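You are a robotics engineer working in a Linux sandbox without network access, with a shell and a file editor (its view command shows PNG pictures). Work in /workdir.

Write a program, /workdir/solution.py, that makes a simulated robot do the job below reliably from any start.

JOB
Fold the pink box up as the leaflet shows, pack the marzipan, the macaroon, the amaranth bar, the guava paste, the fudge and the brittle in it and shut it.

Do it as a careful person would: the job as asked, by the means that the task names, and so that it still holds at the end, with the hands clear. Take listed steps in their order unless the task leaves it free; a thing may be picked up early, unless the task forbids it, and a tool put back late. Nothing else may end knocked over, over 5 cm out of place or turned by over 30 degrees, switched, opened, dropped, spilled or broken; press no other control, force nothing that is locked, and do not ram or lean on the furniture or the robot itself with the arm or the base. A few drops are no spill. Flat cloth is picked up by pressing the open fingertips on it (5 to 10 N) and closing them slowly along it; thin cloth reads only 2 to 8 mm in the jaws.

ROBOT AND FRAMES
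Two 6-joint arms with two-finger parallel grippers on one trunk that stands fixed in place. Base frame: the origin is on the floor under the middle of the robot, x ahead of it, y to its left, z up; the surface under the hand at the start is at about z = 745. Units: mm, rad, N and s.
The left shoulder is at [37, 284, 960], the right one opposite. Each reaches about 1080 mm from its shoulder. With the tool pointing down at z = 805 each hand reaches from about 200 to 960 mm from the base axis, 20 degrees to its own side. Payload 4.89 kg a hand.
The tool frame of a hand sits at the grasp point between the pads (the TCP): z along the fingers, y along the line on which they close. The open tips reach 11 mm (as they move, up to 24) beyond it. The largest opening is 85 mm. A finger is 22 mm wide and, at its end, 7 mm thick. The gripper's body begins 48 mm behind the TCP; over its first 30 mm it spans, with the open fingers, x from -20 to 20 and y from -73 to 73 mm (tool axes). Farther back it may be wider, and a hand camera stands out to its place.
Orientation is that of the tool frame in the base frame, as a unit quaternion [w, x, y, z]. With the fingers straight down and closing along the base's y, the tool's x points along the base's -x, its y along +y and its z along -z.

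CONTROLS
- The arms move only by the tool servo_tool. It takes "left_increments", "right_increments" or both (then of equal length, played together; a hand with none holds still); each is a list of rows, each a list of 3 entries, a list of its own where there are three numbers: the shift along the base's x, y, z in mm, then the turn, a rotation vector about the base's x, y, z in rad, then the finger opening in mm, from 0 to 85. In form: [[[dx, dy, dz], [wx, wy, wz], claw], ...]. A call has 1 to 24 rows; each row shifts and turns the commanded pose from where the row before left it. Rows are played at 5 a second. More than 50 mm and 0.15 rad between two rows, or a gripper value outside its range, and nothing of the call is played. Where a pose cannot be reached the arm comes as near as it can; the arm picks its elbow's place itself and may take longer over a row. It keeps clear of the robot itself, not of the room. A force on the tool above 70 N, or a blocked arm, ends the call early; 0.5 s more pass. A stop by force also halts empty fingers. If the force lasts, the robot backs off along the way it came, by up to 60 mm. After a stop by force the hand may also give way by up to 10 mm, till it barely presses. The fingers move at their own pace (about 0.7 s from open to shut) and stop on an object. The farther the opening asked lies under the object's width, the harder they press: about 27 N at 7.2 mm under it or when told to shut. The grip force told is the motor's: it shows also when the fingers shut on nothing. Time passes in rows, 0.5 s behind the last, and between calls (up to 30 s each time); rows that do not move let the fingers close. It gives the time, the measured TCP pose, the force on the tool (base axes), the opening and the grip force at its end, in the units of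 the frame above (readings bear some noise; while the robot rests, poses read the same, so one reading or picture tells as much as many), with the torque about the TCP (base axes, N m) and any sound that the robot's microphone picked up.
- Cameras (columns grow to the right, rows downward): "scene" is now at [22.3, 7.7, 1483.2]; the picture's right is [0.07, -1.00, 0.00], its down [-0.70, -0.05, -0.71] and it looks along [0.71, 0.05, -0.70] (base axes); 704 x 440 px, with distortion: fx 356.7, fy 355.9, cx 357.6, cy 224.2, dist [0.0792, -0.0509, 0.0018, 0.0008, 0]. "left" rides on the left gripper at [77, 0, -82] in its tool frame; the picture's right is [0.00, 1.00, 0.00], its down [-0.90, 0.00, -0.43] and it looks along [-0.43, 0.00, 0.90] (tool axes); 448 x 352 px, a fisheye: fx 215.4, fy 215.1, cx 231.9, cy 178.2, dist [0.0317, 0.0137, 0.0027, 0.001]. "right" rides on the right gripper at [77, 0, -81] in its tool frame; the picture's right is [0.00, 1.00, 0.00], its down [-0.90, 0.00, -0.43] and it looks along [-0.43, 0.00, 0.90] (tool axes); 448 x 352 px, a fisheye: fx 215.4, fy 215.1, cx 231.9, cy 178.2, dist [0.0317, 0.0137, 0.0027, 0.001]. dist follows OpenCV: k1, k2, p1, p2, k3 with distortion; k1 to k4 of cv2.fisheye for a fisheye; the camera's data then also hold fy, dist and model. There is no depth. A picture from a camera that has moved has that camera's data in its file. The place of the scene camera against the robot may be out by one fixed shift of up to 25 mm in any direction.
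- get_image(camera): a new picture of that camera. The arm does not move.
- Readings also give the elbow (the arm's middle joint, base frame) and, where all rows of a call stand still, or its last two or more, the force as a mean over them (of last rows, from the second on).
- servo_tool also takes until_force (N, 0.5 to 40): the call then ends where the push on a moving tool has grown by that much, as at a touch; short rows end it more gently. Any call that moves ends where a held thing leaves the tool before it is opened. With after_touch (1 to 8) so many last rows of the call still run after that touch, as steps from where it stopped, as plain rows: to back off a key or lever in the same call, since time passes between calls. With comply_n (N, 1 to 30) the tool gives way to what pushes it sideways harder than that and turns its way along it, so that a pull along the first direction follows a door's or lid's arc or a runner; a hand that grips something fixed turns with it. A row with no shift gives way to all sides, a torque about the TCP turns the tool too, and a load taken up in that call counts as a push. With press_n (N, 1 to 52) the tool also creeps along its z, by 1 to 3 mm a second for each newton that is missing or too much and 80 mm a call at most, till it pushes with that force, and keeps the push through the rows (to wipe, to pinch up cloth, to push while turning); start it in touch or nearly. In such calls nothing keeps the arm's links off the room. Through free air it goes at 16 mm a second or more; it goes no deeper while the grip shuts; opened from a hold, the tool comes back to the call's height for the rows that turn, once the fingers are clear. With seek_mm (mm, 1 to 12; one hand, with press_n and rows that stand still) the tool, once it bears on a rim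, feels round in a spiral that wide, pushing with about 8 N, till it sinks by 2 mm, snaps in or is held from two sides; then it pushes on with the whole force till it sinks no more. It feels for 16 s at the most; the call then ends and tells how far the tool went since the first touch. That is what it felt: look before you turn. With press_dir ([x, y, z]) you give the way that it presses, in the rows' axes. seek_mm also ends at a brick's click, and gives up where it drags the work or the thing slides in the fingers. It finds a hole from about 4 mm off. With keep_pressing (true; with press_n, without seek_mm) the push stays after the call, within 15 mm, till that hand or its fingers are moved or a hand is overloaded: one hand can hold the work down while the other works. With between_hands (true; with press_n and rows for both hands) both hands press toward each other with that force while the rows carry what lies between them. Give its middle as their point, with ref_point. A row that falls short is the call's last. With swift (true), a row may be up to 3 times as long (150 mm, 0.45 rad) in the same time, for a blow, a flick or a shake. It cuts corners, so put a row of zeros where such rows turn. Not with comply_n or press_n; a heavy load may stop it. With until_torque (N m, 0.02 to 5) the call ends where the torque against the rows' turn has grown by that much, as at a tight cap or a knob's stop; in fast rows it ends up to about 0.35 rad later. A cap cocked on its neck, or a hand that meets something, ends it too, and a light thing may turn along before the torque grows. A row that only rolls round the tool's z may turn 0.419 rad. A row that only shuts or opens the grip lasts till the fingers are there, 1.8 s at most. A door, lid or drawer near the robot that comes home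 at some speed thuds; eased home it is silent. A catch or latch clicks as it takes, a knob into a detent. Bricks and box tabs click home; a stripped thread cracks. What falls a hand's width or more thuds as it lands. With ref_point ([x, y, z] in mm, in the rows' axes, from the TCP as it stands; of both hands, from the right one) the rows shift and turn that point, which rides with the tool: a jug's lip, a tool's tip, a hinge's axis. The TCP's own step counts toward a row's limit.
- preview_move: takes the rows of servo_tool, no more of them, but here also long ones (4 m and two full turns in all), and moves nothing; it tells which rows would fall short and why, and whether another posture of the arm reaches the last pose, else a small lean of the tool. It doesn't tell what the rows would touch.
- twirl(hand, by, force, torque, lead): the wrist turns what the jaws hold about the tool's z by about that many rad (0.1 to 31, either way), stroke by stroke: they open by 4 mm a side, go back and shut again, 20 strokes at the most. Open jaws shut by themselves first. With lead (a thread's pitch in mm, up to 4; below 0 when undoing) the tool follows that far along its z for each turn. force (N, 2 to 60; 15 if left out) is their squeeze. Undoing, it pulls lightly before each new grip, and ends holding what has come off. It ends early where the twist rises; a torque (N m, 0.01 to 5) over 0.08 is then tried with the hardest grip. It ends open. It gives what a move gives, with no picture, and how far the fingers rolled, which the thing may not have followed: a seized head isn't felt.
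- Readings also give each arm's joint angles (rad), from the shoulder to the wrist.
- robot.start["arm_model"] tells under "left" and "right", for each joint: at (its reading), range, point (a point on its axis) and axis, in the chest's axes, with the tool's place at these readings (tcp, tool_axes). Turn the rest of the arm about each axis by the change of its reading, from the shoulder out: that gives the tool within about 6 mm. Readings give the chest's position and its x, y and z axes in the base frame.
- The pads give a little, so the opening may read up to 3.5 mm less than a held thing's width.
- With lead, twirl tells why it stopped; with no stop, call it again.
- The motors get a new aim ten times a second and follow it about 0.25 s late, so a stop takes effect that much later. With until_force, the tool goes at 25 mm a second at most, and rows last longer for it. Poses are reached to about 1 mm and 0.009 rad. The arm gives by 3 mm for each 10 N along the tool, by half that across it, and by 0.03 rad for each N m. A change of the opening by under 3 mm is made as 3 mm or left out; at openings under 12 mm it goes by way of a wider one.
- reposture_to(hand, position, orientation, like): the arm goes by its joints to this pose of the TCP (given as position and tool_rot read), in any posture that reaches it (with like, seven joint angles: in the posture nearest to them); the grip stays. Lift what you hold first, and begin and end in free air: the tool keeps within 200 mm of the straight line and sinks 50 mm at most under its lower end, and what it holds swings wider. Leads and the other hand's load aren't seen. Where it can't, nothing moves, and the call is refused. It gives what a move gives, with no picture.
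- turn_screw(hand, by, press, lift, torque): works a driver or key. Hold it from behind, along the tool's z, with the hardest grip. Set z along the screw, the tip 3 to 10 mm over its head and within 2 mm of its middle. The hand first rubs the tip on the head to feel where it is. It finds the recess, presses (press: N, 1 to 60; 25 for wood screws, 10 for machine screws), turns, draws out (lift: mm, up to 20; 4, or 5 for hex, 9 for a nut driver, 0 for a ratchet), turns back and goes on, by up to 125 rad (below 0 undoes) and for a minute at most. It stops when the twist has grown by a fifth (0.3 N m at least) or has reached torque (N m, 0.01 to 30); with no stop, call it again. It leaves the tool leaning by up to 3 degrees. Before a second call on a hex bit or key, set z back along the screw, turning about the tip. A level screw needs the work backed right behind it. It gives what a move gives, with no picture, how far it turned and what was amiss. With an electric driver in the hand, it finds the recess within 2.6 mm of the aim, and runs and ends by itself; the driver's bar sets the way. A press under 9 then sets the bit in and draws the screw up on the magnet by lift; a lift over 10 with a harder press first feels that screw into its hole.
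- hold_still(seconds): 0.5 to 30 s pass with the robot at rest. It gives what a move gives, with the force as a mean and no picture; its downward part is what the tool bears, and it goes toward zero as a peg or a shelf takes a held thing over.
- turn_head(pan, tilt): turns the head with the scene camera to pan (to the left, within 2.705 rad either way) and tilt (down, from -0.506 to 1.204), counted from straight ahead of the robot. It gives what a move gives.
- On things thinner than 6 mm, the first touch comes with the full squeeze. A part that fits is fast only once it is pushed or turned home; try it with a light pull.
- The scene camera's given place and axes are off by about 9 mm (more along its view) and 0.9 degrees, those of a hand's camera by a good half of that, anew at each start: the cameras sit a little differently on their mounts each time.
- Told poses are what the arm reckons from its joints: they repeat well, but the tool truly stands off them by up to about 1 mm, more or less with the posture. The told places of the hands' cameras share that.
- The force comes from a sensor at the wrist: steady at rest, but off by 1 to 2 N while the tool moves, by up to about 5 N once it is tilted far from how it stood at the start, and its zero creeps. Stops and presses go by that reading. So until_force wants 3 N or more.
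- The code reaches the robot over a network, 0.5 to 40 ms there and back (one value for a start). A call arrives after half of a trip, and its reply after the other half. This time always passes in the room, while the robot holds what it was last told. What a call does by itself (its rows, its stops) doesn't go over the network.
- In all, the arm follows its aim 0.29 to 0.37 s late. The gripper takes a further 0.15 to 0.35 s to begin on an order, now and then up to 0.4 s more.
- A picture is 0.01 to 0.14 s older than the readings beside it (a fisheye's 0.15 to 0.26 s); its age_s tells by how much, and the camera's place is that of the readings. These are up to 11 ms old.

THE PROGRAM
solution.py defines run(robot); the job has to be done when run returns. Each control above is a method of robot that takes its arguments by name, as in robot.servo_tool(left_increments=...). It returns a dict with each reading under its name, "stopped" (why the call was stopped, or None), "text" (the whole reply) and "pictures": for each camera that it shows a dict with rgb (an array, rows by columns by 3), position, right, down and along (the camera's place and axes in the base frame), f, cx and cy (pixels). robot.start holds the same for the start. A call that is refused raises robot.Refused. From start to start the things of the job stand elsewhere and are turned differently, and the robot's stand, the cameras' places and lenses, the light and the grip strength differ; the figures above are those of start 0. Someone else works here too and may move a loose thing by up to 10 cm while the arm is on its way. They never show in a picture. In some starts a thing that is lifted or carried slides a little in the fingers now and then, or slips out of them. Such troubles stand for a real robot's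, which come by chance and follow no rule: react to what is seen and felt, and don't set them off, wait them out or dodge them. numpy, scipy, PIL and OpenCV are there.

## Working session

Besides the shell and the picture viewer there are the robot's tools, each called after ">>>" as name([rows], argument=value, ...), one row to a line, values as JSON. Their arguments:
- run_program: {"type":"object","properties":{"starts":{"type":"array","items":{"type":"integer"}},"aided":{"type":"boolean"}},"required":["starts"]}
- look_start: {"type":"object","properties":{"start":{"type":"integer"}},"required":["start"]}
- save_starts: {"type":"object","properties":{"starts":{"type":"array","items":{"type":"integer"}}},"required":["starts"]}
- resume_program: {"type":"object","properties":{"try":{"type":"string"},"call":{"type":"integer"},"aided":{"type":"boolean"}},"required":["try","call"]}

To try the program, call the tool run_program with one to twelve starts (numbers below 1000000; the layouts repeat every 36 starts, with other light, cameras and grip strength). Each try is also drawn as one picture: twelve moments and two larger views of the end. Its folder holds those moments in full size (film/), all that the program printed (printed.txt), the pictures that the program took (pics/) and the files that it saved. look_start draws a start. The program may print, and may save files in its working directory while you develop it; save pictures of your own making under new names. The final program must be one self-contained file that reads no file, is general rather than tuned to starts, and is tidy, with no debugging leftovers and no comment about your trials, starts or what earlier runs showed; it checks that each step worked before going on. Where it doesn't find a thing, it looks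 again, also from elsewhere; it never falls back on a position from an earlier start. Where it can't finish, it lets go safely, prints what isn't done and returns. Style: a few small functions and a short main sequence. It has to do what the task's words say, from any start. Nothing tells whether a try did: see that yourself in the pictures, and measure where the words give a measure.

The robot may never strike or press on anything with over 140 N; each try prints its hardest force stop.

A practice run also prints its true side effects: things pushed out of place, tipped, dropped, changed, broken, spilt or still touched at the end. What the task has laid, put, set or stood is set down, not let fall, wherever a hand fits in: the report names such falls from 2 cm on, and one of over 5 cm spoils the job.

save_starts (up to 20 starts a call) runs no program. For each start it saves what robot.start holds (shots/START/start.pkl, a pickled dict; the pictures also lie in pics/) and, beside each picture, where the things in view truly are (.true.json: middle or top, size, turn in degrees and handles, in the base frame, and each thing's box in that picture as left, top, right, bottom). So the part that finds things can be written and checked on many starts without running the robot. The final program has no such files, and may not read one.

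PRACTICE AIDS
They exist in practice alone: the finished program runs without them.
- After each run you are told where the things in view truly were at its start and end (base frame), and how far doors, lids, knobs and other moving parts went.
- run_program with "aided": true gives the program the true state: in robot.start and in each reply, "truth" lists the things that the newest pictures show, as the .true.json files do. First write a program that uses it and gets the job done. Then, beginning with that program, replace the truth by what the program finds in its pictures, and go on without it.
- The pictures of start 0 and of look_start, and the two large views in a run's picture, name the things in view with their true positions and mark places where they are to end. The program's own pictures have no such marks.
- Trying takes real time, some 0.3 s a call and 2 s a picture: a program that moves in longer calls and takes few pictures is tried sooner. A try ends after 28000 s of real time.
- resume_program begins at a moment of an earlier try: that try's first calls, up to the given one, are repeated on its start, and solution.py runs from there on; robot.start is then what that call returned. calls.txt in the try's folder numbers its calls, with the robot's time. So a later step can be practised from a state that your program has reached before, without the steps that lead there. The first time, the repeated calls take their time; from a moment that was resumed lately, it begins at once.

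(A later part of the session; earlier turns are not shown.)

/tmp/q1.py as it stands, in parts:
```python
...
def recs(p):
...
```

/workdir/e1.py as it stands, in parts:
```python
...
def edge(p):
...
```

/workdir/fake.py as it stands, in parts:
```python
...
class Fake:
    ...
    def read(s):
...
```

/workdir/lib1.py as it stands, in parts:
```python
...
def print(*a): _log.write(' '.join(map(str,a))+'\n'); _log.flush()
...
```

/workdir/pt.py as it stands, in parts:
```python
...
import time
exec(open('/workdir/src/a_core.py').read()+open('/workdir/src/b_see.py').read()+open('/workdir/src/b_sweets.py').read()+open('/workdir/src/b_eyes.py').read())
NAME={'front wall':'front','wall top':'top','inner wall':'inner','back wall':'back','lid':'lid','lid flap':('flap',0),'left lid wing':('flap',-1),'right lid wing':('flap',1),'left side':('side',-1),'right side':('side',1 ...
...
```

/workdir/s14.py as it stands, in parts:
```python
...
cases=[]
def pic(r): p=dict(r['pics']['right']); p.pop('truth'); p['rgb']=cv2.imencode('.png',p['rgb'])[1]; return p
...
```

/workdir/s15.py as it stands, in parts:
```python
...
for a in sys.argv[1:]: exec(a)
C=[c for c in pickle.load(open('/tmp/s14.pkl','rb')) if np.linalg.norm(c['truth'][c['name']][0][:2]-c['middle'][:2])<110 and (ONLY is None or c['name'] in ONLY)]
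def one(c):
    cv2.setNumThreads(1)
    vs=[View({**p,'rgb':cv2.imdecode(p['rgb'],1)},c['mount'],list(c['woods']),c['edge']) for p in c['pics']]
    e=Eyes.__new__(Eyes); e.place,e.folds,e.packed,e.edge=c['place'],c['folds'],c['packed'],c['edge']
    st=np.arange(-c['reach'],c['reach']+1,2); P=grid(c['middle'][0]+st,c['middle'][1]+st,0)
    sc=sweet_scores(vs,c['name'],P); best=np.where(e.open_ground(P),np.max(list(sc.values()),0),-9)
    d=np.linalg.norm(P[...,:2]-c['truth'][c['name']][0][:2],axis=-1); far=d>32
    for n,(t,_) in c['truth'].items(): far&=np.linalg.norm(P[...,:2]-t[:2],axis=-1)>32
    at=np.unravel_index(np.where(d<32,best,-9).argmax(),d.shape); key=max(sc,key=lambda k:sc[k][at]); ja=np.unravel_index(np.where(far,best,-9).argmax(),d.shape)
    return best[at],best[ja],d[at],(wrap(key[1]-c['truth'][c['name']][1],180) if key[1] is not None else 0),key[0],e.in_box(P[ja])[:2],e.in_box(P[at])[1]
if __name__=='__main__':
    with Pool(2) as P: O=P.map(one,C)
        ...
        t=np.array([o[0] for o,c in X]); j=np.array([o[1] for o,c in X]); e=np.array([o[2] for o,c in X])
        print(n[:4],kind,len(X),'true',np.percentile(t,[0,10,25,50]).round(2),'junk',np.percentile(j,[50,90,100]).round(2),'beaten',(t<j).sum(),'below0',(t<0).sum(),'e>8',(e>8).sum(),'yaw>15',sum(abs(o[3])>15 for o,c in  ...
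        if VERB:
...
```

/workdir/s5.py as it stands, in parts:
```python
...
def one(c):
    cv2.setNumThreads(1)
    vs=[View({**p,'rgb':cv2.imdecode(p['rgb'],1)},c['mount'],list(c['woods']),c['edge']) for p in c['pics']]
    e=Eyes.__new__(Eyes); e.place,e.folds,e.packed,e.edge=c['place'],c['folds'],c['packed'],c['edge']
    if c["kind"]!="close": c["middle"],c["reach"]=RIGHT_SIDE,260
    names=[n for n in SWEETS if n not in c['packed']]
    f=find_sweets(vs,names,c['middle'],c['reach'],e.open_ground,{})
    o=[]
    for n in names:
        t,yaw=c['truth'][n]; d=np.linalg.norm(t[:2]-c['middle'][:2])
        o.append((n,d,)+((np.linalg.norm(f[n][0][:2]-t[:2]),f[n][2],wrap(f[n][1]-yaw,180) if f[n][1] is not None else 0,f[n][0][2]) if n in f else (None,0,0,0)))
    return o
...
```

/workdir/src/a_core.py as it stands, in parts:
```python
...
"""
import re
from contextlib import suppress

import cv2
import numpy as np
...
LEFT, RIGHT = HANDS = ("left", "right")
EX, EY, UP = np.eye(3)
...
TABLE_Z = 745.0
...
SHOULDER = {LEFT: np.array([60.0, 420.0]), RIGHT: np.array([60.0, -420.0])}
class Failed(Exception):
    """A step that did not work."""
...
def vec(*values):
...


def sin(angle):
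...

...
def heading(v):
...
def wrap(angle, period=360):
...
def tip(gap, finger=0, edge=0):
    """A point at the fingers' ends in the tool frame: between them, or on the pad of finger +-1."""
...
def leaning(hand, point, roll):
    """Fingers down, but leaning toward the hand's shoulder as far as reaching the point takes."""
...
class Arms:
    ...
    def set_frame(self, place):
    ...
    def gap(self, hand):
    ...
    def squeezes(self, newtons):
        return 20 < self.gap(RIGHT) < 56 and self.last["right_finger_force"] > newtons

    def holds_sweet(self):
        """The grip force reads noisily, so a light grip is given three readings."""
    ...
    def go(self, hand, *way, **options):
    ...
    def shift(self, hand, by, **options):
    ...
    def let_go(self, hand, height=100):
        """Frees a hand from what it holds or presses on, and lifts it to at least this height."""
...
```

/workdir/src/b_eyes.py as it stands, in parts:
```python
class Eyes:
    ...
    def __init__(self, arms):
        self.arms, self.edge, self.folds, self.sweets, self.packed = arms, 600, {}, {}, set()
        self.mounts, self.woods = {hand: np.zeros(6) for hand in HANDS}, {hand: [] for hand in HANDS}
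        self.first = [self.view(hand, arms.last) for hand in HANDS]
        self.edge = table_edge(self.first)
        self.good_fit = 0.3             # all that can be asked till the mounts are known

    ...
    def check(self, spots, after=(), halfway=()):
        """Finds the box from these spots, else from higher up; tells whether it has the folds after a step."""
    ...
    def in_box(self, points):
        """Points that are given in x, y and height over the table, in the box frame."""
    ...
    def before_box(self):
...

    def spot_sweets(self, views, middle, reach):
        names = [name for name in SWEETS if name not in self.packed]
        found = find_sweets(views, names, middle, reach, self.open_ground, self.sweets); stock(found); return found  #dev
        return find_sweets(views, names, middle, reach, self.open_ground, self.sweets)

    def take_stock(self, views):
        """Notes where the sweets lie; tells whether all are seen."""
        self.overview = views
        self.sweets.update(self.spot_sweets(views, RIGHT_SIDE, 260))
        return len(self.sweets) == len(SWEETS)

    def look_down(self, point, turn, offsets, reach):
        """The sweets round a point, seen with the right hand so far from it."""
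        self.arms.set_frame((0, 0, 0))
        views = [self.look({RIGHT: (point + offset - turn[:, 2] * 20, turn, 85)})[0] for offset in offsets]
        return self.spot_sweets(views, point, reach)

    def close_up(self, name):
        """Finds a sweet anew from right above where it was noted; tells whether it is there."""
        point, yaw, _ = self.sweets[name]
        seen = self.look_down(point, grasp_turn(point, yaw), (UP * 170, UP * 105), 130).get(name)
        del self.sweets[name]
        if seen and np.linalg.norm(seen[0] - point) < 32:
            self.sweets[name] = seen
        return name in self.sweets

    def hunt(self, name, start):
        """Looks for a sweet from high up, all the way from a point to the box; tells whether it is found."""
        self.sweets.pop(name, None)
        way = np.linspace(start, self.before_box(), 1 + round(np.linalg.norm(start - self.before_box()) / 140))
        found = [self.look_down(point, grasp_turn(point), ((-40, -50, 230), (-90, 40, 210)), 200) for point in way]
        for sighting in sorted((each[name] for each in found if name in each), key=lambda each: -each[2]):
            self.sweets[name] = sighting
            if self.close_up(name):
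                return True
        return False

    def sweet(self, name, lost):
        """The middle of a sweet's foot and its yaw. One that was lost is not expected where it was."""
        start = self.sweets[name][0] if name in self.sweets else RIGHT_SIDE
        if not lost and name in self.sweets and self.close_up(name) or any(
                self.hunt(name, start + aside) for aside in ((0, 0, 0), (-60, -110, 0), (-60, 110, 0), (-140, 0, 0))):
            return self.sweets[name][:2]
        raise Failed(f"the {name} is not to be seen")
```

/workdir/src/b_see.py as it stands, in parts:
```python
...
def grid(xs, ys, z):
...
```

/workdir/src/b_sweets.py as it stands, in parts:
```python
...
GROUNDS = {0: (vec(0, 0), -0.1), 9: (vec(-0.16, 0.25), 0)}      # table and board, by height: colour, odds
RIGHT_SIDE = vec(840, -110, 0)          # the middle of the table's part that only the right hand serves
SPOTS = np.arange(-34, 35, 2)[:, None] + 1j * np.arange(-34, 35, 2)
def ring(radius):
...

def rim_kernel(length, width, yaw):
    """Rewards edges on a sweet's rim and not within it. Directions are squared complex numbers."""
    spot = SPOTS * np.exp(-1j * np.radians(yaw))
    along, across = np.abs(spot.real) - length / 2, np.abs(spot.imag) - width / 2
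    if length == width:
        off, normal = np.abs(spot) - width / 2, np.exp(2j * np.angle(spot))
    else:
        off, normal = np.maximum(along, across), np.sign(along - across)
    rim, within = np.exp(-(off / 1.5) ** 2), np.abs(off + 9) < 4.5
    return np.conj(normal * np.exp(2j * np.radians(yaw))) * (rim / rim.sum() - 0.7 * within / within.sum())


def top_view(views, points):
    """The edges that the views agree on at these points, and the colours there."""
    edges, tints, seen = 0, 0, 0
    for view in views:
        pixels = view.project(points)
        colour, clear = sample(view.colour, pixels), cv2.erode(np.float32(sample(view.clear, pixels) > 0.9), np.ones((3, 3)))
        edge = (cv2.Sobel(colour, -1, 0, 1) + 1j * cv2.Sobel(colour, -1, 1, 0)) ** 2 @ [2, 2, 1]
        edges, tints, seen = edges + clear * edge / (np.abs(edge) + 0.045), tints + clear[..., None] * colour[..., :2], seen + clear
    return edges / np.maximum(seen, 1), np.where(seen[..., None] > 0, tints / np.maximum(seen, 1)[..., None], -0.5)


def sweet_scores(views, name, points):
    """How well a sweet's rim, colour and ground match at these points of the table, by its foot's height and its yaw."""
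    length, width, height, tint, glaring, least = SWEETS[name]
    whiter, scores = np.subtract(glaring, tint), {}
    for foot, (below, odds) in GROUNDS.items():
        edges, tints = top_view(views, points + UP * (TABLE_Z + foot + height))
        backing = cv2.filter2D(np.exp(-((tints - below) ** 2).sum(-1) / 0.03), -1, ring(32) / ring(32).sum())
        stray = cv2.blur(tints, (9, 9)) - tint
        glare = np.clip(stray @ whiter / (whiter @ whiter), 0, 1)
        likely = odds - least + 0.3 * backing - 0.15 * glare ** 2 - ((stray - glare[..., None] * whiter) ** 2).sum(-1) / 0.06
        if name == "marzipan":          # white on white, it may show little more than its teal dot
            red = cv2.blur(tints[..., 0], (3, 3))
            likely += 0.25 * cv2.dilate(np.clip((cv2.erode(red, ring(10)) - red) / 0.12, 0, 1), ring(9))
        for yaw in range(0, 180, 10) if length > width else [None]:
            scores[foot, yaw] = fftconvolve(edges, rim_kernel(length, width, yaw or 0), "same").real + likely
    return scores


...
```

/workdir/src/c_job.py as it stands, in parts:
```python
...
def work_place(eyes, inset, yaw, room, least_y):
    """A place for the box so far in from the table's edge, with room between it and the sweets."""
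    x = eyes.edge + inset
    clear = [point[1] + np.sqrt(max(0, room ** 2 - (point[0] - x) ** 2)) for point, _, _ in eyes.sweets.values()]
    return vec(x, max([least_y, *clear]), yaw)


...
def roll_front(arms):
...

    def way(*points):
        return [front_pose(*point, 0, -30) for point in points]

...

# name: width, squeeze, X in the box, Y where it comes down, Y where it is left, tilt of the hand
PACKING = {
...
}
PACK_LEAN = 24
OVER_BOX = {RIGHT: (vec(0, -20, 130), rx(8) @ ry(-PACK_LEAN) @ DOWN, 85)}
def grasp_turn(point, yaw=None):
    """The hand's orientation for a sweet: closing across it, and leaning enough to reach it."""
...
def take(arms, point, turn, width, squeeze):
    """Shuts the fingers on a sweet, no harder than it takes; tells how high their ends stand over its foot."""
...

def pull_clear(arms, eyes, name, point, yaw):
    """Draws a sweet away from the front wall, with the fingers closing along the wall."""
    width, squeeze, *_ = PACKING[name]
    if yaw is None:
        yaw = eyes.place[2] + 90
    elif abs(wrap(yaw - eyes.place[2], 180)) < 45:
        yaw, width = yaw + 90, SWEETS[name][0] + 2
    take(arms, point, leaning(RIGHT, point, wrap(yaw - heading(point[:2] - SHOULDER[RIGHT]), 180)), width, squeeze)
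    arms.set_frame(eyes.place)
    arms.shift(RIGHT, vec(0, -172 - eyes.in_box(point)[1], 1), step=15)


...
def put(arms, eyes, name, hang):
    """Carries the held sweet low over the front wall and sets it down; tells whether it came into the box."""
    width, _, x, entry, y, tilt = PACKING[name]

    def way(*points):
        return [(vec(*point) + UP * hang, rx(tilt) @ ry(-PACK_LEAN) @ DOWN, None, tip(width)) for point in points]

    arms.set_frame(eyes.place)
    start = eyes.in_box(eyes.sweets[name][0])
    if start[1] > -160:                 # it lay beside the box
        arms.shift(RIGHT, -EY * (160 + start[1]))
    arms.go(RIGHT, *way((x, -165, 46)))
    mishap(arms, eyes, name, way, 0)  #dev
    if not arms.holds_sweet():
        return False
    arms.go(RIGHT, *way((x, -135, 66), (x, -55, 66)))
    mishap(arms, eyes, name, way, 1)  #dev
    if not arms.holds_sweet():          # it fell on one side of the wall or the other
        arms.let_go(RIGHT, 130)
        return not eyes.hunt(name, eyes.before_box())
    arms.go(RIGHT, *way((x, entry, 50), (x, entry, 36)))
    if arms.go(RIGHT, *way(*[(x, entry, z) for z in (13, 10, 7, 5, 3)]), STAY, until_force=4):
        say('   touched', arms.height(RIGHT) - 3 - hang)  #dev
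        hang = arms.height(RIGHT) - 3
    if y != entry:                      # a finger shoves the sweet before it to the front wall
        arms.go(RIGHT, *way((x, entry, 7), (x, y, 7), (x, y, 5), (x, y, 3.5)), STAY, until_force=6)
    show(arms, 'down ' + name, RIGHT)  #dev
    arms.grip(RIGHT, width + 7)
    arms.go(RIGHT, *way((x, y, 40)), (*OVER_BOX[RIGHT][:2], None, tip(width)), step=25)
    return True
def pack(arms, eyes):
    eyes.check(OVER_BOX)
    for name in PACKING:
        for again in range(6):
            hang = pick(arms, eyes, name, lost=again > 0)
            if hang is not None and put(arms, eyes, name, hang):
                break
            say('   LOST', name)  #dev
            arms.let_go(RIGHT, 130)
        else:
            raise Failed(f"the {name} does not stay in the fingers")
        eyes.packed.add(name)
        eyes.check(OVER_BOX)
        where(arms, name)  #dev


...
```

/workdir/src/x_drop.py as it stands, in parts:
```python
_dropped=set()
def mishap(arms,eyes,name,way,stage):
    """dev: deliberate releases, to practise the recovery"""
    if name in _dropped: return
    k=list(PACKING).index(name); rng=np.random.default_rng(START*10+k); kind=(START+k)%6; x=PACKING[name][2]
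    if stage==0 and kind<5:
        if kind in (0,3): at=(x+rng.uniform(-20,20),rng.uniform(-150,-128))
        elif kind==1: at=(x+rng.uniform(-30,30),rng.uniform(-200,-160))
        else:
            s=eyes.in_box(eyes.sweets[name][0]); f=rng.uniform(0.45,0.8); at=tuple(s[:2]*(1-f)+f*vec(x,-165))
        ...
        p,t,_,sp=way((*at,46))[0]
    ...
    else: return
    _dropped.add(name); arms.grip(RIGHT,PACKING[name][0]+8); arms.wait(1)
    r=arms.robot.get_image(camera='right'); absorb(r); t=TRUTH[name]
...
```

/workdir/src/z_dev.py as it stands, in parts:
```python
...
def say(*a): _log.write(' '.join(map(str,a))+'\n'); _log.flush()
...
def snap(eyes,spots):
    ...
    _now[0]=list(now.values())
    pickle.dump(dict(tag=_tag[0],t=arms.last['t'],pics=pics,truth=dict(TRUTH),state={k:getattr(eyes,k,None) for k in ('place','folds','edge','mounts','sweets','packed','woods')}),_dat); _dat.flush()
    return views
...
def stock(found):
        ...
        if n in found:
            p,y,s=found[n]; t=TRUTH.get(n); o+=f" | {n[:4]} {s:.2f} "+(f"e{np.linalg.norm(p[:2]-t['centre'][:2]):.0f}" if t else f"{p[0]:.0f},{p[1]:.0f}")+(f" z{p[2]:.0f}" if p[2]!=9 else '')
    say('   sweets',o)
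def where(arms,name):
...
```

View /tmp/a.png

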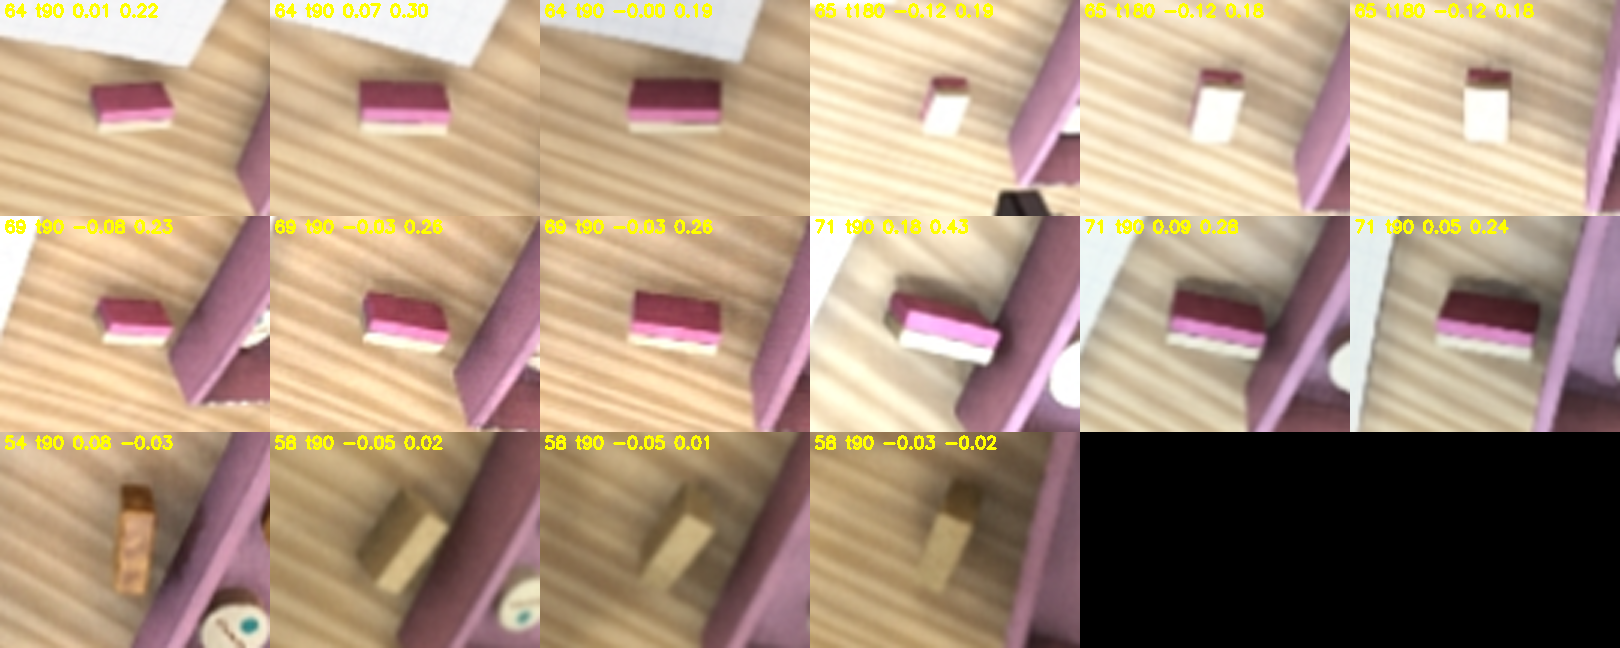

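```bash
cd /workdir && cp src/b_sweets.py src/old_b_sweets_036.txt && cp src/b_eyes.py src/old_b_eyes_036.txt && cp src/c_job.py src/old_c_job_036.txt && python - <<'E'
def sub(f,a,b,n=1):
    s=open(f).read(); assert s.count(a)==n,(f,a,s.count(a)); open(f,'w').write(s.replace(a,b))
A,J,Y,S,V,Z='src/a_core.py','src/c_job.py','src/b_eyes.py','src/b_sweets.py','src/b_see.py','src/z_dev.py'
sub(A,'import re\n','import re\nfrom collections import namedtuple\n')
sub(A,'return 20 < self.gap(RIGHT) < 56','return 12 < self.gap(RIGHT) < 56')
s=open(S).read(); b=s.index('GROUNDS')
s='''

# The height is that of the rim that is seen from above; in glare the tint turns into the second one.
Look = namedtuple("Look", "length width height tint glaring least_score")
# The point is the middle of the foot; a round sweet has no yaw.
Sighting = namedtuple("Sighting", "point yaw look score")

SWEETS = {
    "marzipan": Look(43, 43, 17, (-0.2, 0.16), (-0.2, 0.22), 0.48),
    "macaroon": Look(43, 43, 12, (0.16, -0.4), (0.12, -0.3), 0.45),
    "amaranth bar": Look(50, 34, 18, (-0.06, 0.01), (-0.09, 0.06), 0.6),
    "guava paste": Look(42, 32, 19, (0.8, 0.24), (0.05, 0.39), 0.48),
    "fudge": Look(52, 28, 19, (0.35, 0.57), (0.25, 0.5), 0.45),
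    "brittle": Look(50, 32, 17, (0.13, -0.25), (-0.04, 0.18), 0.6),
}
'''+s[b:]
a=s.index('def rim_kernel'); b=s.index('def top_view')
s=s[:a]+'''def looks_after_fall(name):
    """A sweet that fell may lie as before, on its back or on its edge."""
    look = SWEETS[name]
    if look.length == look.width:
        return [look]
    back = look._replace(tint=(0.1, 0.35), glaring=(-0.15, 0.18)) if name == "fudge" else look
    return [look, back, back._replace(width=look.height, height=look.width, least_score=look.least_score + EDGE)]


def rim_kernel(look, yaw):
    """Rewards edges on a sweet's rim and not within it. Directions are squared complex numbers."""
    spot = SPOTS * np.exp(-1j * np.radians(yaw))
    along, across = np.abs(spot.real) + 1 - look.length / 2, np.abs(spot.imag) + 1 - look.width / 2
    if look.length == look.width:
        off, normal = np.abs(spot) + 1 - look.width / 2, np.exp(2j * np.angle(spot))
    else:
        off, normal = np.maximum(along, across), np.sign(along - across)
    rim, within = np.exp(-(off / 1.5) ** 2), np.abs(off + 9) < 4.5
    return np.conj(normal * np.exp(2j * np.radians(yaw))) * (rim / rim.sum() - (0.7 if look.width > 20 else WI) * within / within.sum())


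EDGE, WI = 0.1, 0
'''+s[b:]
a=s.index('def sweet_scores')
s=s[:a]+'''def sweet_scores(views, looks, points):
    """How well a sweet's rim, colour and ground match at these points of the table, by foot, yaw and look."""
    scores = {}
    for look, (foot, (below, odds)) in product(looks, GROUNDS.items()):
        edges, tints = top_view(views, points + UP * (TABLE_Z + foot + look.height - 1.5))
        backing = cv2.filter2D(np.exp(-((tints - below) ** 2).sum(-1) / 0.03), -1, ring(32) / ring(32).sum())
        stray, whiter = cv2.blur(tints, (9, 9)) - look.tint, np.subtract(look.glaring, look.tint)
        glare = np.clip(stray @ whiter / (whiter @ whiter), 0, 1)
        unlike = ((stray - glare[..., None] * whiter) ** 2).sum(-1) / 0.06 + 0.15 * glare ** 2
        likely = odds + 0.3 * backing - unlike - look.least_score
        if look is SWEETS["marzipan"]:  # white on white, it may show little more than its teal dot
            red = cv2.blur(tints[..., 0], (3, 3))
            likely += 0.25 * cv2.dilate(np.clip((cv2.erode(red, ring(10)) - red) / 0.12, 0, 1), ring(9))
        for yaw in range(0, 180, 10) if look.length > look.width else [None]:
            scores[foot, yaw, look] = fftconvolve(edges, rim_kernel(look, yaw or 0), "same").real + likely
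    return scores


def find_sweets(views, looks, middle, reach, allowed, known):
    """Shares the names out among the eight likeliest spots, with an eye on where the sweets were before.
    Returns the sightings of those that are seen."""
    steps, names = np.arange(-reach, reach + 1, 2), list(looks)
    points = grid(middle[0] + steps, middle[1] + steps, 0)
    scores = [sweet_scores(views, looks[name], points) for name in names]
    best = np.where(allowed(points), [np.max(list(each.values()), 0) for each in scores], -9)
    peaks, table, found = [], np.zeros((len(names), 8)), {}
    for column in range(8):
        apart = np.linalg.norm(points - points.reshape(-1, 3)[best.max(0).argmax()], axis=-1)
        peaks.append([np.unravel_index(np.where(apart < 10, each, -99).argmax(), apart.shape) for each in best])
        for row, (name, at) in enumerate(zip(names, peaks[-1])):
            stayed = name in known and np.linalg.norm(known[name].point - points[at]) < 22
            table[row, column] = max(0, best[row][at] + 0.12 * stayed)
        best[:, apart < 32] = -9
    for row, column in zip(*linear_sum_assignment(-table)):
        if table[row, column] > 0:
            at = peaks[column][row]
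            foot, yaw, look = max(scores[row], key=lambda key: scores[row][key][at])
            found[names[row]] = Sighting(points[at] + UP * foot, yaw, look, table[row, column])
    return found
'''
open(S,'w').write(s)
sub(A,'from contextlib import suppress\n','from contextlib import suppress\nfrom itertools import product\n')

sub(Y,'''        self.arms, self.edge, self.folds, self.sweets, self.packed = arms, 600, {}, {}, set()
''','''        self.arms, self.edge, self.folds, self.sweets = arms, 600, {}, {}
        self.unpacked = {name: [look] for name, look in SWEETS.items()}
''')
s=open(Y).read(); a=s.index('    def spot_sweets'); b=s.index('    def take_stock')
s=s[:a]+s[b:]
s=s.replace('self.sweets.update(self.spot_sweets(views, RIGHT_SIDE, 260))','''self.sweets.update(find_sweets(views, self.unpacked, RIGHT_SIDE, 260, self.open_ground, self.sweets))''')
s=s.replace('return self.spot_sweets(views, point, reach)','return find_sweets(views, self.unpacked, point, reach, self.open_ground, self.sweets)')
a=s.index('    def close_up')
s=s[:a]+'''    def close_up(self, name):
        """Finds a sweet anew from right above where it was noted; tells whether it is there."""
        point, yaw, *_ = self.sweets[name]
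        seen = self.look_down(point, grasp_turn(point, yaw), (UP * 170, UP * 105), 130).get(name)
        del self.sweets[name]
        if seen and np.linalg.norm(seen.point - point) < 32:
            self.sweets[name] = seen
        return name in self.sweets

    def hunt(self, name, start):
        """Looks for a sweet from high up, all the way from a point to the box; tells whether it is found."""
        self.sweets.pop(name, None)
        way = np.linspace(start, self.before_box(), 1 + round(np.linalg.norm(start - self.before_box()) / 140))
        found = [self.look_down(point, grasp_turn(point), ((-40, -50, 230), (-90, 40, 210)), 200) for point in way]
        for sighting in sorted((each[name] for each in found if name in each), key=lambda each: -each.score):
            self.sweets[name] = sighting
            if self.close_up(name):
                return True
        return False

    def sweet(self, name, lost):
        """A close sighting of a sweet. One that was lost is not expected where it was."""
        start = self.sweets[name].point if name in self.sweets else RIGHT_SIDE
        if not lost and name in self.sweets and self.close_up(name):
            return self.sweets[name]
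        for aside in ((0, 0, 0), (-60, -110, 0), (-60, 110, 0), (-140, 0, 0)):
            if self.hunt(name, start + aside):
                return self.sweets[name]
        raise Failed(f"the {name} is not to be seen")
'''
open(Y,'w').write(s)

sub(J,'''    clear = [point[1] + np.sqrt(max(0, room ** 2 - (point[0] - x) ** 2)) for point, _, _ in eyes.sweets.values()]''',
'''    clear = [point[1] + np.sqrt(max(0, room ** 2 - (point[0] - x) ** 2)) for point, *_ in eyes.sweets.values()]''')
s=open(J).read(); a=s.index('# name: width, squeeze'); b=s.index('PACK_LEAN =')
s=s[:a]+'''# name: how far it is squeezed, X in the box, Y where it comes down, Y where it is left, tilt of the hand
PACKING = {
    "marzipan": (7, 37, -27, -27, 0),
    "macaroon": (4, -35, -27, -27, 0),
    "amaranth bar": (4, 37, 38, 3, 6),
    "guava paste": (2.2, -35, 38, 3, 6),
    "fudge": (4, 37, 58, 58, 12),
    "brittle": (4, -35, 58, 58, 12),
}
'''+s[b:]
a=s.index('def pull_clear'); b=s.index('    def way(*points):\n        return [(vec(*point) + UP * hang')
s=s[:a]+'''def pull_clear(arms, eyes, name):
    """Draws a sweet away from the front wall, with the fingers closing along the wall."""
    point, yaw, look, _ = eyes.sweets[name]
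    width = look.width
    if yaw is None:
        yaw = eyes.place[2] + 90
    elif abs(wrap(yaw - eyes.place[2], 180)) < 45:
        yaw, width = yaw + 90, look.length
    turn = leaning(RIGHT, point, wrap(yaw - heading(point[:2] - SHOULDER[RIGHT]), 180))
    take(arms, point, turn, width, PACKING[name][0])
    arms.set_frame(eyes.place)
    arms.shift(RIGHT, vec(0, -172 - eyes.in_box(point)[1], 1), step=15)


def pick(arms, eyes, name, lost):
    """Lifts a sweet. Returns how far it will hang under the fingertips in the box, or None if it isn't held."""
    squeeze, *_, tilt = PACKING[name]
    point, yaw, look, _ = eyes.sweet(name, lost)
    x, y, _ = eyes.in_box(point)
    if abs(x) < 120 and y > -160:
        say('   PULL', name, round(x), round(y), yaw and round(wrap(yaw - eyes.place[2], 180)))  #dev
        pull_clear(arms, eyes, name)
        return None
    if yaw is None and point[2] == 0:   # off the board, the fingers close along its edge
        yaw = 90
    turn = grasp_turn(point, yaw)
    low = take(arms, point, turn, look.width, squeeze)
    arms.go(RIGHT, *[(point + UP * z, turn, None, tip(look.width)) for z in (25, 36 + low)], step=20)
    pitch = np.degrees(np.arcsin(abs(turn[2, 0]))) - PACK_LEAN
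    return low + look.length / 2 * abs(sin(pitch)) + look.width / 2 * sin(tilt) if arms.holds_sweet() else None


def put(arms, eyes, name, hang):
    """Carries the held sweet low over the front wall and sets it down; tells whether it came into the box."""
    _, x, entry, y, tilt = PACKING[name]
    start, width = eyes.in_box(eyes.sweets[name].point), eyes.sweets[name].look.width

'''+s[b:]
s=s.replace("    start = eyes.in_box(eyes.sweets[name][0])\n","")
open(J,'w').write(s)
sub(J,'''            hang = pick(arms, eyes, name, lost=again > 0)
''','''            hang = pick(arms, eyes, name, lost=again > 0)
            eyes.unpacked[name] = looks_after_fall(name)
''')
sub(J,"eyes.packed.add(name)","del eyes.unpacked[name]")
sub(Z,"state={k:getattr(eyes,k,None) for k in ('place','folds','edge','mounts','sweets','packed','woods')}","state=dict({k:getattr(eyes,k,None) for k in ('place','folds','edge','mounts','woods')},packed=set(SWEETS)-set(eyes.unpacked))")
sub(Z,"p,y,s=found[n];","p,y,lk,s=found[n];")
sub(Z,"""(f" z{p[2]:.0f}" if p[2]!=9 else '')""","""(f" z{p[2]:.0f}" if p[2]!=9 else '')+(f" w{lk.width}" if lk!=SWEETS[n] else '')""")
sub(Z,"def mishap(","_fs=find_sweets\ndef find_sweets(*a): f=_fs(*a); stock(f); return f\ndef mishap(")
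sub('src/x_drop.py',"PACKING[name][2]","PACKING[name][1]")
sub('src/x_drop.py',"PACKING[name][0]+8","eyes.sweets[name].look.width+8")
# test scripts
sub('s5.py',"f=find_sweets(vs,names,","f=find_sweets(vs,{n:[SWEETS[n]] for n in names},")
sub('s5.py',"f[n][2],wrap","f[n][3],wrap")
sub('s15.py',"sc=sweet_scores(vs,c['name'],P)","sc=sweet_scores(vs,looks_after_fall(c['name']),P)")
sub('s15.py',"e.in_box(P[at])[1]\n","e.in_box(P[at])[1],key[2].width\n")
sub('s15.py',"'yaw>15',sum(abs(o[3])>15 for o,c in X))","'yaw>15',sum(abs(o[3])>15 for o,c in X),'wrong lie',sum((o[7]<20)!=(60<c['tilt']<120) for o,c in X))")
sub('s15.py',"if np.linalg.norm(c['truth']","if (60<c['tilt']<120)==ONEDGE and not 20<c['tilt']%90<70 and np.linalg.norm(c['truth']")
sub('s15.py',"VERB=0\n","VERB=0; ONEDGE=False\n")
E
cat >> s14.py <<'E'
# tumbled sweets from the hunts of the drop runs
for d in sorted(glob.glob('runs/03[46]*/data.pkl')):
    R=recs(d); run=d.split('/')[1]
    for a,b in zip(R,R[1:]):
        if list(a['pics'])!=['right'] or list(b['pics'])!=['right'] or ('flap',0) not in b['state']['folds']: continue
        st=b['state']; name=next((n for n in N if n not in st['packed']),None)
        if not name or b['truth'][name]['tilt']<60 or np.linalg.norm(vec(*a['pics']['right']['position'])-b['pics']['right']['position']-(50,-90,20))>8: continue
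        p=b['pics']['right']; Rt=np.array([p['right'],p['down'],p['along']]); turn=Rt.T@np.array([[0,1,0],[-.9,0,-.43],[-.43,0,.9]])
        mid=vec(*p['position'])-turn@(77,0,-81)+turn[:,2]*31-(-90,40,0)
        cases.append(dict(run=run,kind='wood',name=name,t=b['t'],pics=[pic(a),pic(b)],mount=st['mounts']['right'],edge=st['edge'],woods=st['woods']['right'],tilt=b['truth'][name]['tilt'],
            truth={n:(vec(*b['truth'][n]['centre']),b['truth'][n]['yaw']) for n in N if n in b['truth']},place=st['place'],folds=st['folds'],packed=set(st['packed']),middle=mid,reach=200))
pickle.dump(cases,open('/tmp/s14.pkl','wb')); print(len(cases))
E
python s14.py 035; O="ONLY=['amaranth bar','guava paste','fudge','brittle']"; for o in "WI=0" "WI=0.3"; do echo $o; python s15.py "$O" "$o"; python s15.py "$O" "$o" ONEDGE=True; done
```

```text
217
279
WI=0
amar wood 30 true [-0.01  0.11  0.16  0.25] junk [-0.1  -0.04  0.02] beaten 0 below0 1 e>8 2 yaw>15 0 wrong lie 0
amar close 20 true [-0.07  0.15  0.23  0.28] junk [-0.06 -0.03 -0.  ] beaten 0 below0 1 e>8 1 yaw>15 0 wrong lie 0
guav wood 11 true [-9.    0.01  0.09  0.17] junk [-0.27 -0.01  0.02] beaten 1 below0 1 e>8 2 yaw>15 3 wrong lie 0
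guav close 6 true [0.05 0.1  0.16 0.21] junk [-0.33 -0.02  0.21] beaten 1 below0 0 e>8 3 yaw>15 1 wrong lie 0
fudg wood 12 true [0.18 0.21 0.24 0.34] junk [-0.12 -0.01  0.02] beaten 0 below0 0 e>8 0 yaw>15 0 wrong lie 0
fudg close 6 true [0.33 0.39 0.47 0.49] junk [-0.06  0.02  0.08] beaten 0 below0 0 e>8 0 yaw>15 0 wrong lie 0
brit wood 30 true [-0.07 -0.02  0.04  0.09] junk [-0.07  0.03  0.06] beaten 3 below0 6 e>8 0 yaw>15 0 wrong lie 0
brit close 18 true [-0.07 -0.02  0.06  0.13] junk [-0.03  0.11  0.17] beaten 4 below0 3 e>8 3 yaw>15 0 wrong lie 0
amar wood 4 true [0.1  0.11 0.11 0.12] junk [-0.13 -0.12 -0.11] beaten 0 below0 0 e>8 0 yaw>15 0 wrong lie 0
fudg wood 15 true [0.15 0.17 0.19 0.22] junk [-0.02  0.09  0.14] beaten 0 below0 0 e>8 0 yaw>15 0 wrong lie 0
brit wood 1 true [0.01 0.01 0.01 0.01] junk [-0.14 -0.14 -0.14] beaten 0 below0 0 e>8 0 yaw>15 0 wrong lie 0
WI=0.3
amar wood 30 true [-0.01  0.11  0.16  0.25] junk [-0.14 -0.06  0.02] beaten 0 below0 1 e>8 2 yaw>15 0 wrong lie 0
amar close 20 true [-0.07  0.15  0.23  0.28] junk [-0.11 -0.03 -0.  ] beaten 0 below0 1 e>8 1 yaw>15 0 wrong lie 0
guav wood 11 true [-9.    0.01  0.09  0.17] junk [-0.27 -0.01  0.02] beaten 1 below0 1 e>8 2 yaw>15 3 wrong lie 0
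guav close 6 true [0.05 0.1  0.16 0.21] junk [-0.35 -0.04  0.21] beaten 1 below0 0 e>8 3 yaw>15 1 wrong lie 0
fudg wood 12 true [0.18 0.21 0.24 0.34] junk [-0.15 -0.06  0.02] beaten 0 below0 0 e>8 0 yaw>15 0 wrong lie 0
fudg close 6 true [0.33 0.39 0.47 0.49] junk [-0.1   0.01  0.08] beaten 0 below0 0 e>8 0 yaw>15 0 wrong lie 0
brit wood 30 true [-0.07 -0.02  0.04  0.09] junk [-0.09  0.03  0.06] beaten 3 below0 6 e>8 0 yaw>15 0 wrong lie 0
brit close 18 true [-0.07 -0.02  0.06  0.13] junk [-0.03  0.11  0.17] beaten 3 below0 3 e>8 3 yaw>15 0 wrong lie 0
amar wood 4 true [0.11 0.11 0.11 0.12] junk [-0.16 -0.12 -0.11] beaten 0 below0 0 e>8 0 yaw>15 0 wrong lie 0
fudg wood 15 true [-0.02  0.01  0.03  0.06] junk [-0.1   0.05  0.14] beaten 2 below0 1 e>8 13 yaw>15 13 wrong lie 13
brit wood 1 true [0.02 0.02 0.02 0.02] junk [-0.26 -0.26 -0.26] beaten 0 below0 0 e>8 0 yaw>15 0 wrong lie 0
```

```bash
cd /workdir && python - <<'E'
def sub(f,a,b,n=1):
    s=open(f).read(); assert s.count(a)==n,(f,a,s.count(a)); open(f,'w').write(s.replace(a,b))
A,J,Y,S,V,Z='src/a_core.py','src/c_job.py','src/b_eyes.py','src/b_sweets.py','src/b_see.py','src/z_dev.py'
sub(S,"look.least_score + EDGE)]","look.least_score + 0.1)]")
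sub(S,'''    return np.conj(normal * np.exp(2j * np.radians(yaw))) * (rim / rim.sum() - (0.7 if look.width > 20 else WI) * within / within.sum())


EDGE, WI = 0.1, 0
''','''    weights = rim / rim.sum() - (0.7 * within / within.sum() if look.width > 20 else 0)
    return np.conj(normal * np.exp(2j * np.radians(yaw))) * weights


''')
sub(S,'''else look
    return [look, back,''','''else look     # white underneath
    return [look, back,''')
sub(J,'''    arms.shift(RIGHT, vec(0, -172 - eyes.in_box(point)[1], 1), step=15)
''','''    if arms.holds_sweet():
        arms.shift(RIGHT, vec(0, -172 - eyes.in_box(point)[1], 1), step=15)
''')
sub(J,'''            arms.let_go(RIGHT, 130)
        else:
''','''            arms.let_go(RIGHT, 130)
            eyes.check(OVER_BOX)
        else:
''')
E
./mk src/x_drop.py && python -c "import solution" && rm -f log.txt data.pkl; python s5.py | cut -c1-170; sed -n '/^def take/,/^def swing_lid/p' src/c_job.py | grep -v '#dev$' | sed -n '45,100p'
```

```text
survey
  marz 22 min [0.12 0.38 0.4 ] emax 18.6 yaw 0 missed [] WRONG []
  maca 22 min [0.34 0.34 0.37] emax 13.6 yaw 0 missed [] WRONG []
  amar 22 min [0.17 0.19 0.22] emax 13.0 yaw 6 missed [] WRONG []
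  guav 22 min [0.23 0.24 0.28] emax 12.7 yaw 7 missed [] WRONG []
  fudg 22 min [0.24 0.3  0.37] emax 13.0 yaw 5 missed [] WRONG []
  brit 22 min [0.14 0.15 0.16] emax 11.4 yaw 6 missed [] WRONG [(0.23, 95, '43', 4.1)]
stock
  marz 22 min [0.23 0.3  0.51] emax 6.3 yaw 0 missed [] WRONG []
  maca 22 min [0.22 0.29 0.33] emax 7.6 yaw 0 missed [] WRONG []
  amar 22 min [0.05 0.14 0.2 ] emax 6.1 yaw 6 missed [] WRONG []
  guav 22 min [0.15 0.21 0.24] emax 5.4 yaw 4 missed [] WRONG []
  fudg 22 min [0.08 0.08 0.22] emax 7.1 yaw 5 missed [] WRONG []
  brit 22 min [0.14 0.16 0.17] emax 12.0 yaw 7 missed [] WRONG [(0.15, 32, '43', 46.3)]
close
  marz 21 min [0.17 0.21 0.36] emax 2.8 yaw 0 missed [] WRONG []
  maca 19 min [0.24 0.34 0.53] emax 4.0 yaw 0 missed [] WRONG []
  amar 20 min [0.31 0.4  0.4 ] emax 3.5 yaw 6 missed [] WRONG []
  guav 38 min [0.11 0.2  0.21] emax 17.7 yaw 5 missed [] WRONG []
  fudg 22 min [0.49 0.49 0.5 ] emax 4.0 yaw 5 missed [] WRONG [(0.51, 23, '56', 519.2), (0.36, 26, '43', 512.5), (0.36, 23, '56', 438.9), (0.33, 30, '56', 418.9), (0.17, 
  brit 16 min [0.19 0.24 0.25] emax 4.0 yaw 6 missed [] WRONG [(0.28, 33, '40', 481.1), (0.28, 33, '40', 462.1), (0.23, 34, '43', 512.5), (0.2, 33, '56', 438.9), (0.19, 1


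def put(arms, eyes, name, hang):
    """Carries the held sweet low over the front wall and sets it down; tells whether it came into the box."""
    _, x, entry, y, tilt = PACKING[name]
    start, width = eyes.in_box(eyes.sweets[name].point), eyes.sweets[name].look.width

    def way(*points):
        return [(vec(*point) + UP * hang, rx(tilt) @ ry(-PACK_LEAN) @ DOWN, None, tip(width)) for point in points]

    arms.set_frame(eyes.place)
    if start[1] > -160:                 # it lay beside the box
        arms.shift(RIGHT, -EY * (160 + start[1]))
    arms.go(RIGHT, *way((x, -165, 46)))
    if not arms.holds_sweet():
        return False
    arms.go(RIGHT, *way((x, -135, 66), (x, -55, 66)))
    if not arms.holds_sweet():          # it fell on one side of the wall or the other
        arms.let_go(RIGHT, 130)
        return not eyes.hunt(name, eyes.before_box())
    arms.go(RIGHT, *way((x, entry, 50), (x, entry, 36)))
    if arms.go(RIGHT, *way(*[(x, entry, z) for z in (13, 10, 7, 5, 3)]), STAY, until_force=4):
        hang = arms.height(RIGHT) - 3
    if y != entry:                      # a finger shoves the sweet before it to the front wall
        arms.go(RIGHT, *way((x, entry, 7), (x, y, 7), (x, y, 5), (x, y, 3.5)), STAY, until_force=6)
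    arms.grip(RIGHT, width + 7)
    arms.go(RIGHT, *way((x, y, 40)), (*OVER_BOX[RIGHT][:2], None, tip(width)), step=25)
    return True


def pack(arms, eyes):
    eyes.check(OVER_BOX)
    for name in PACKING:
        for again in range(6):
            hang = pick(arms, eyes, name, lost=again > 0)
            eyes.unpacked[name] = looks_after_fall(name)
            if hang is not None and put(arms, eyes, name, hang):
                break
            arms.let_go(RIGHT, 130)
            eyes.check(OVER_BOX)
        else:
            raise Failed(f"the {name} does not stay in the fingers")
        del eyes.unpacked[name]
        eyes.check(OVER_BOX)


def swing_lid(arms):
```

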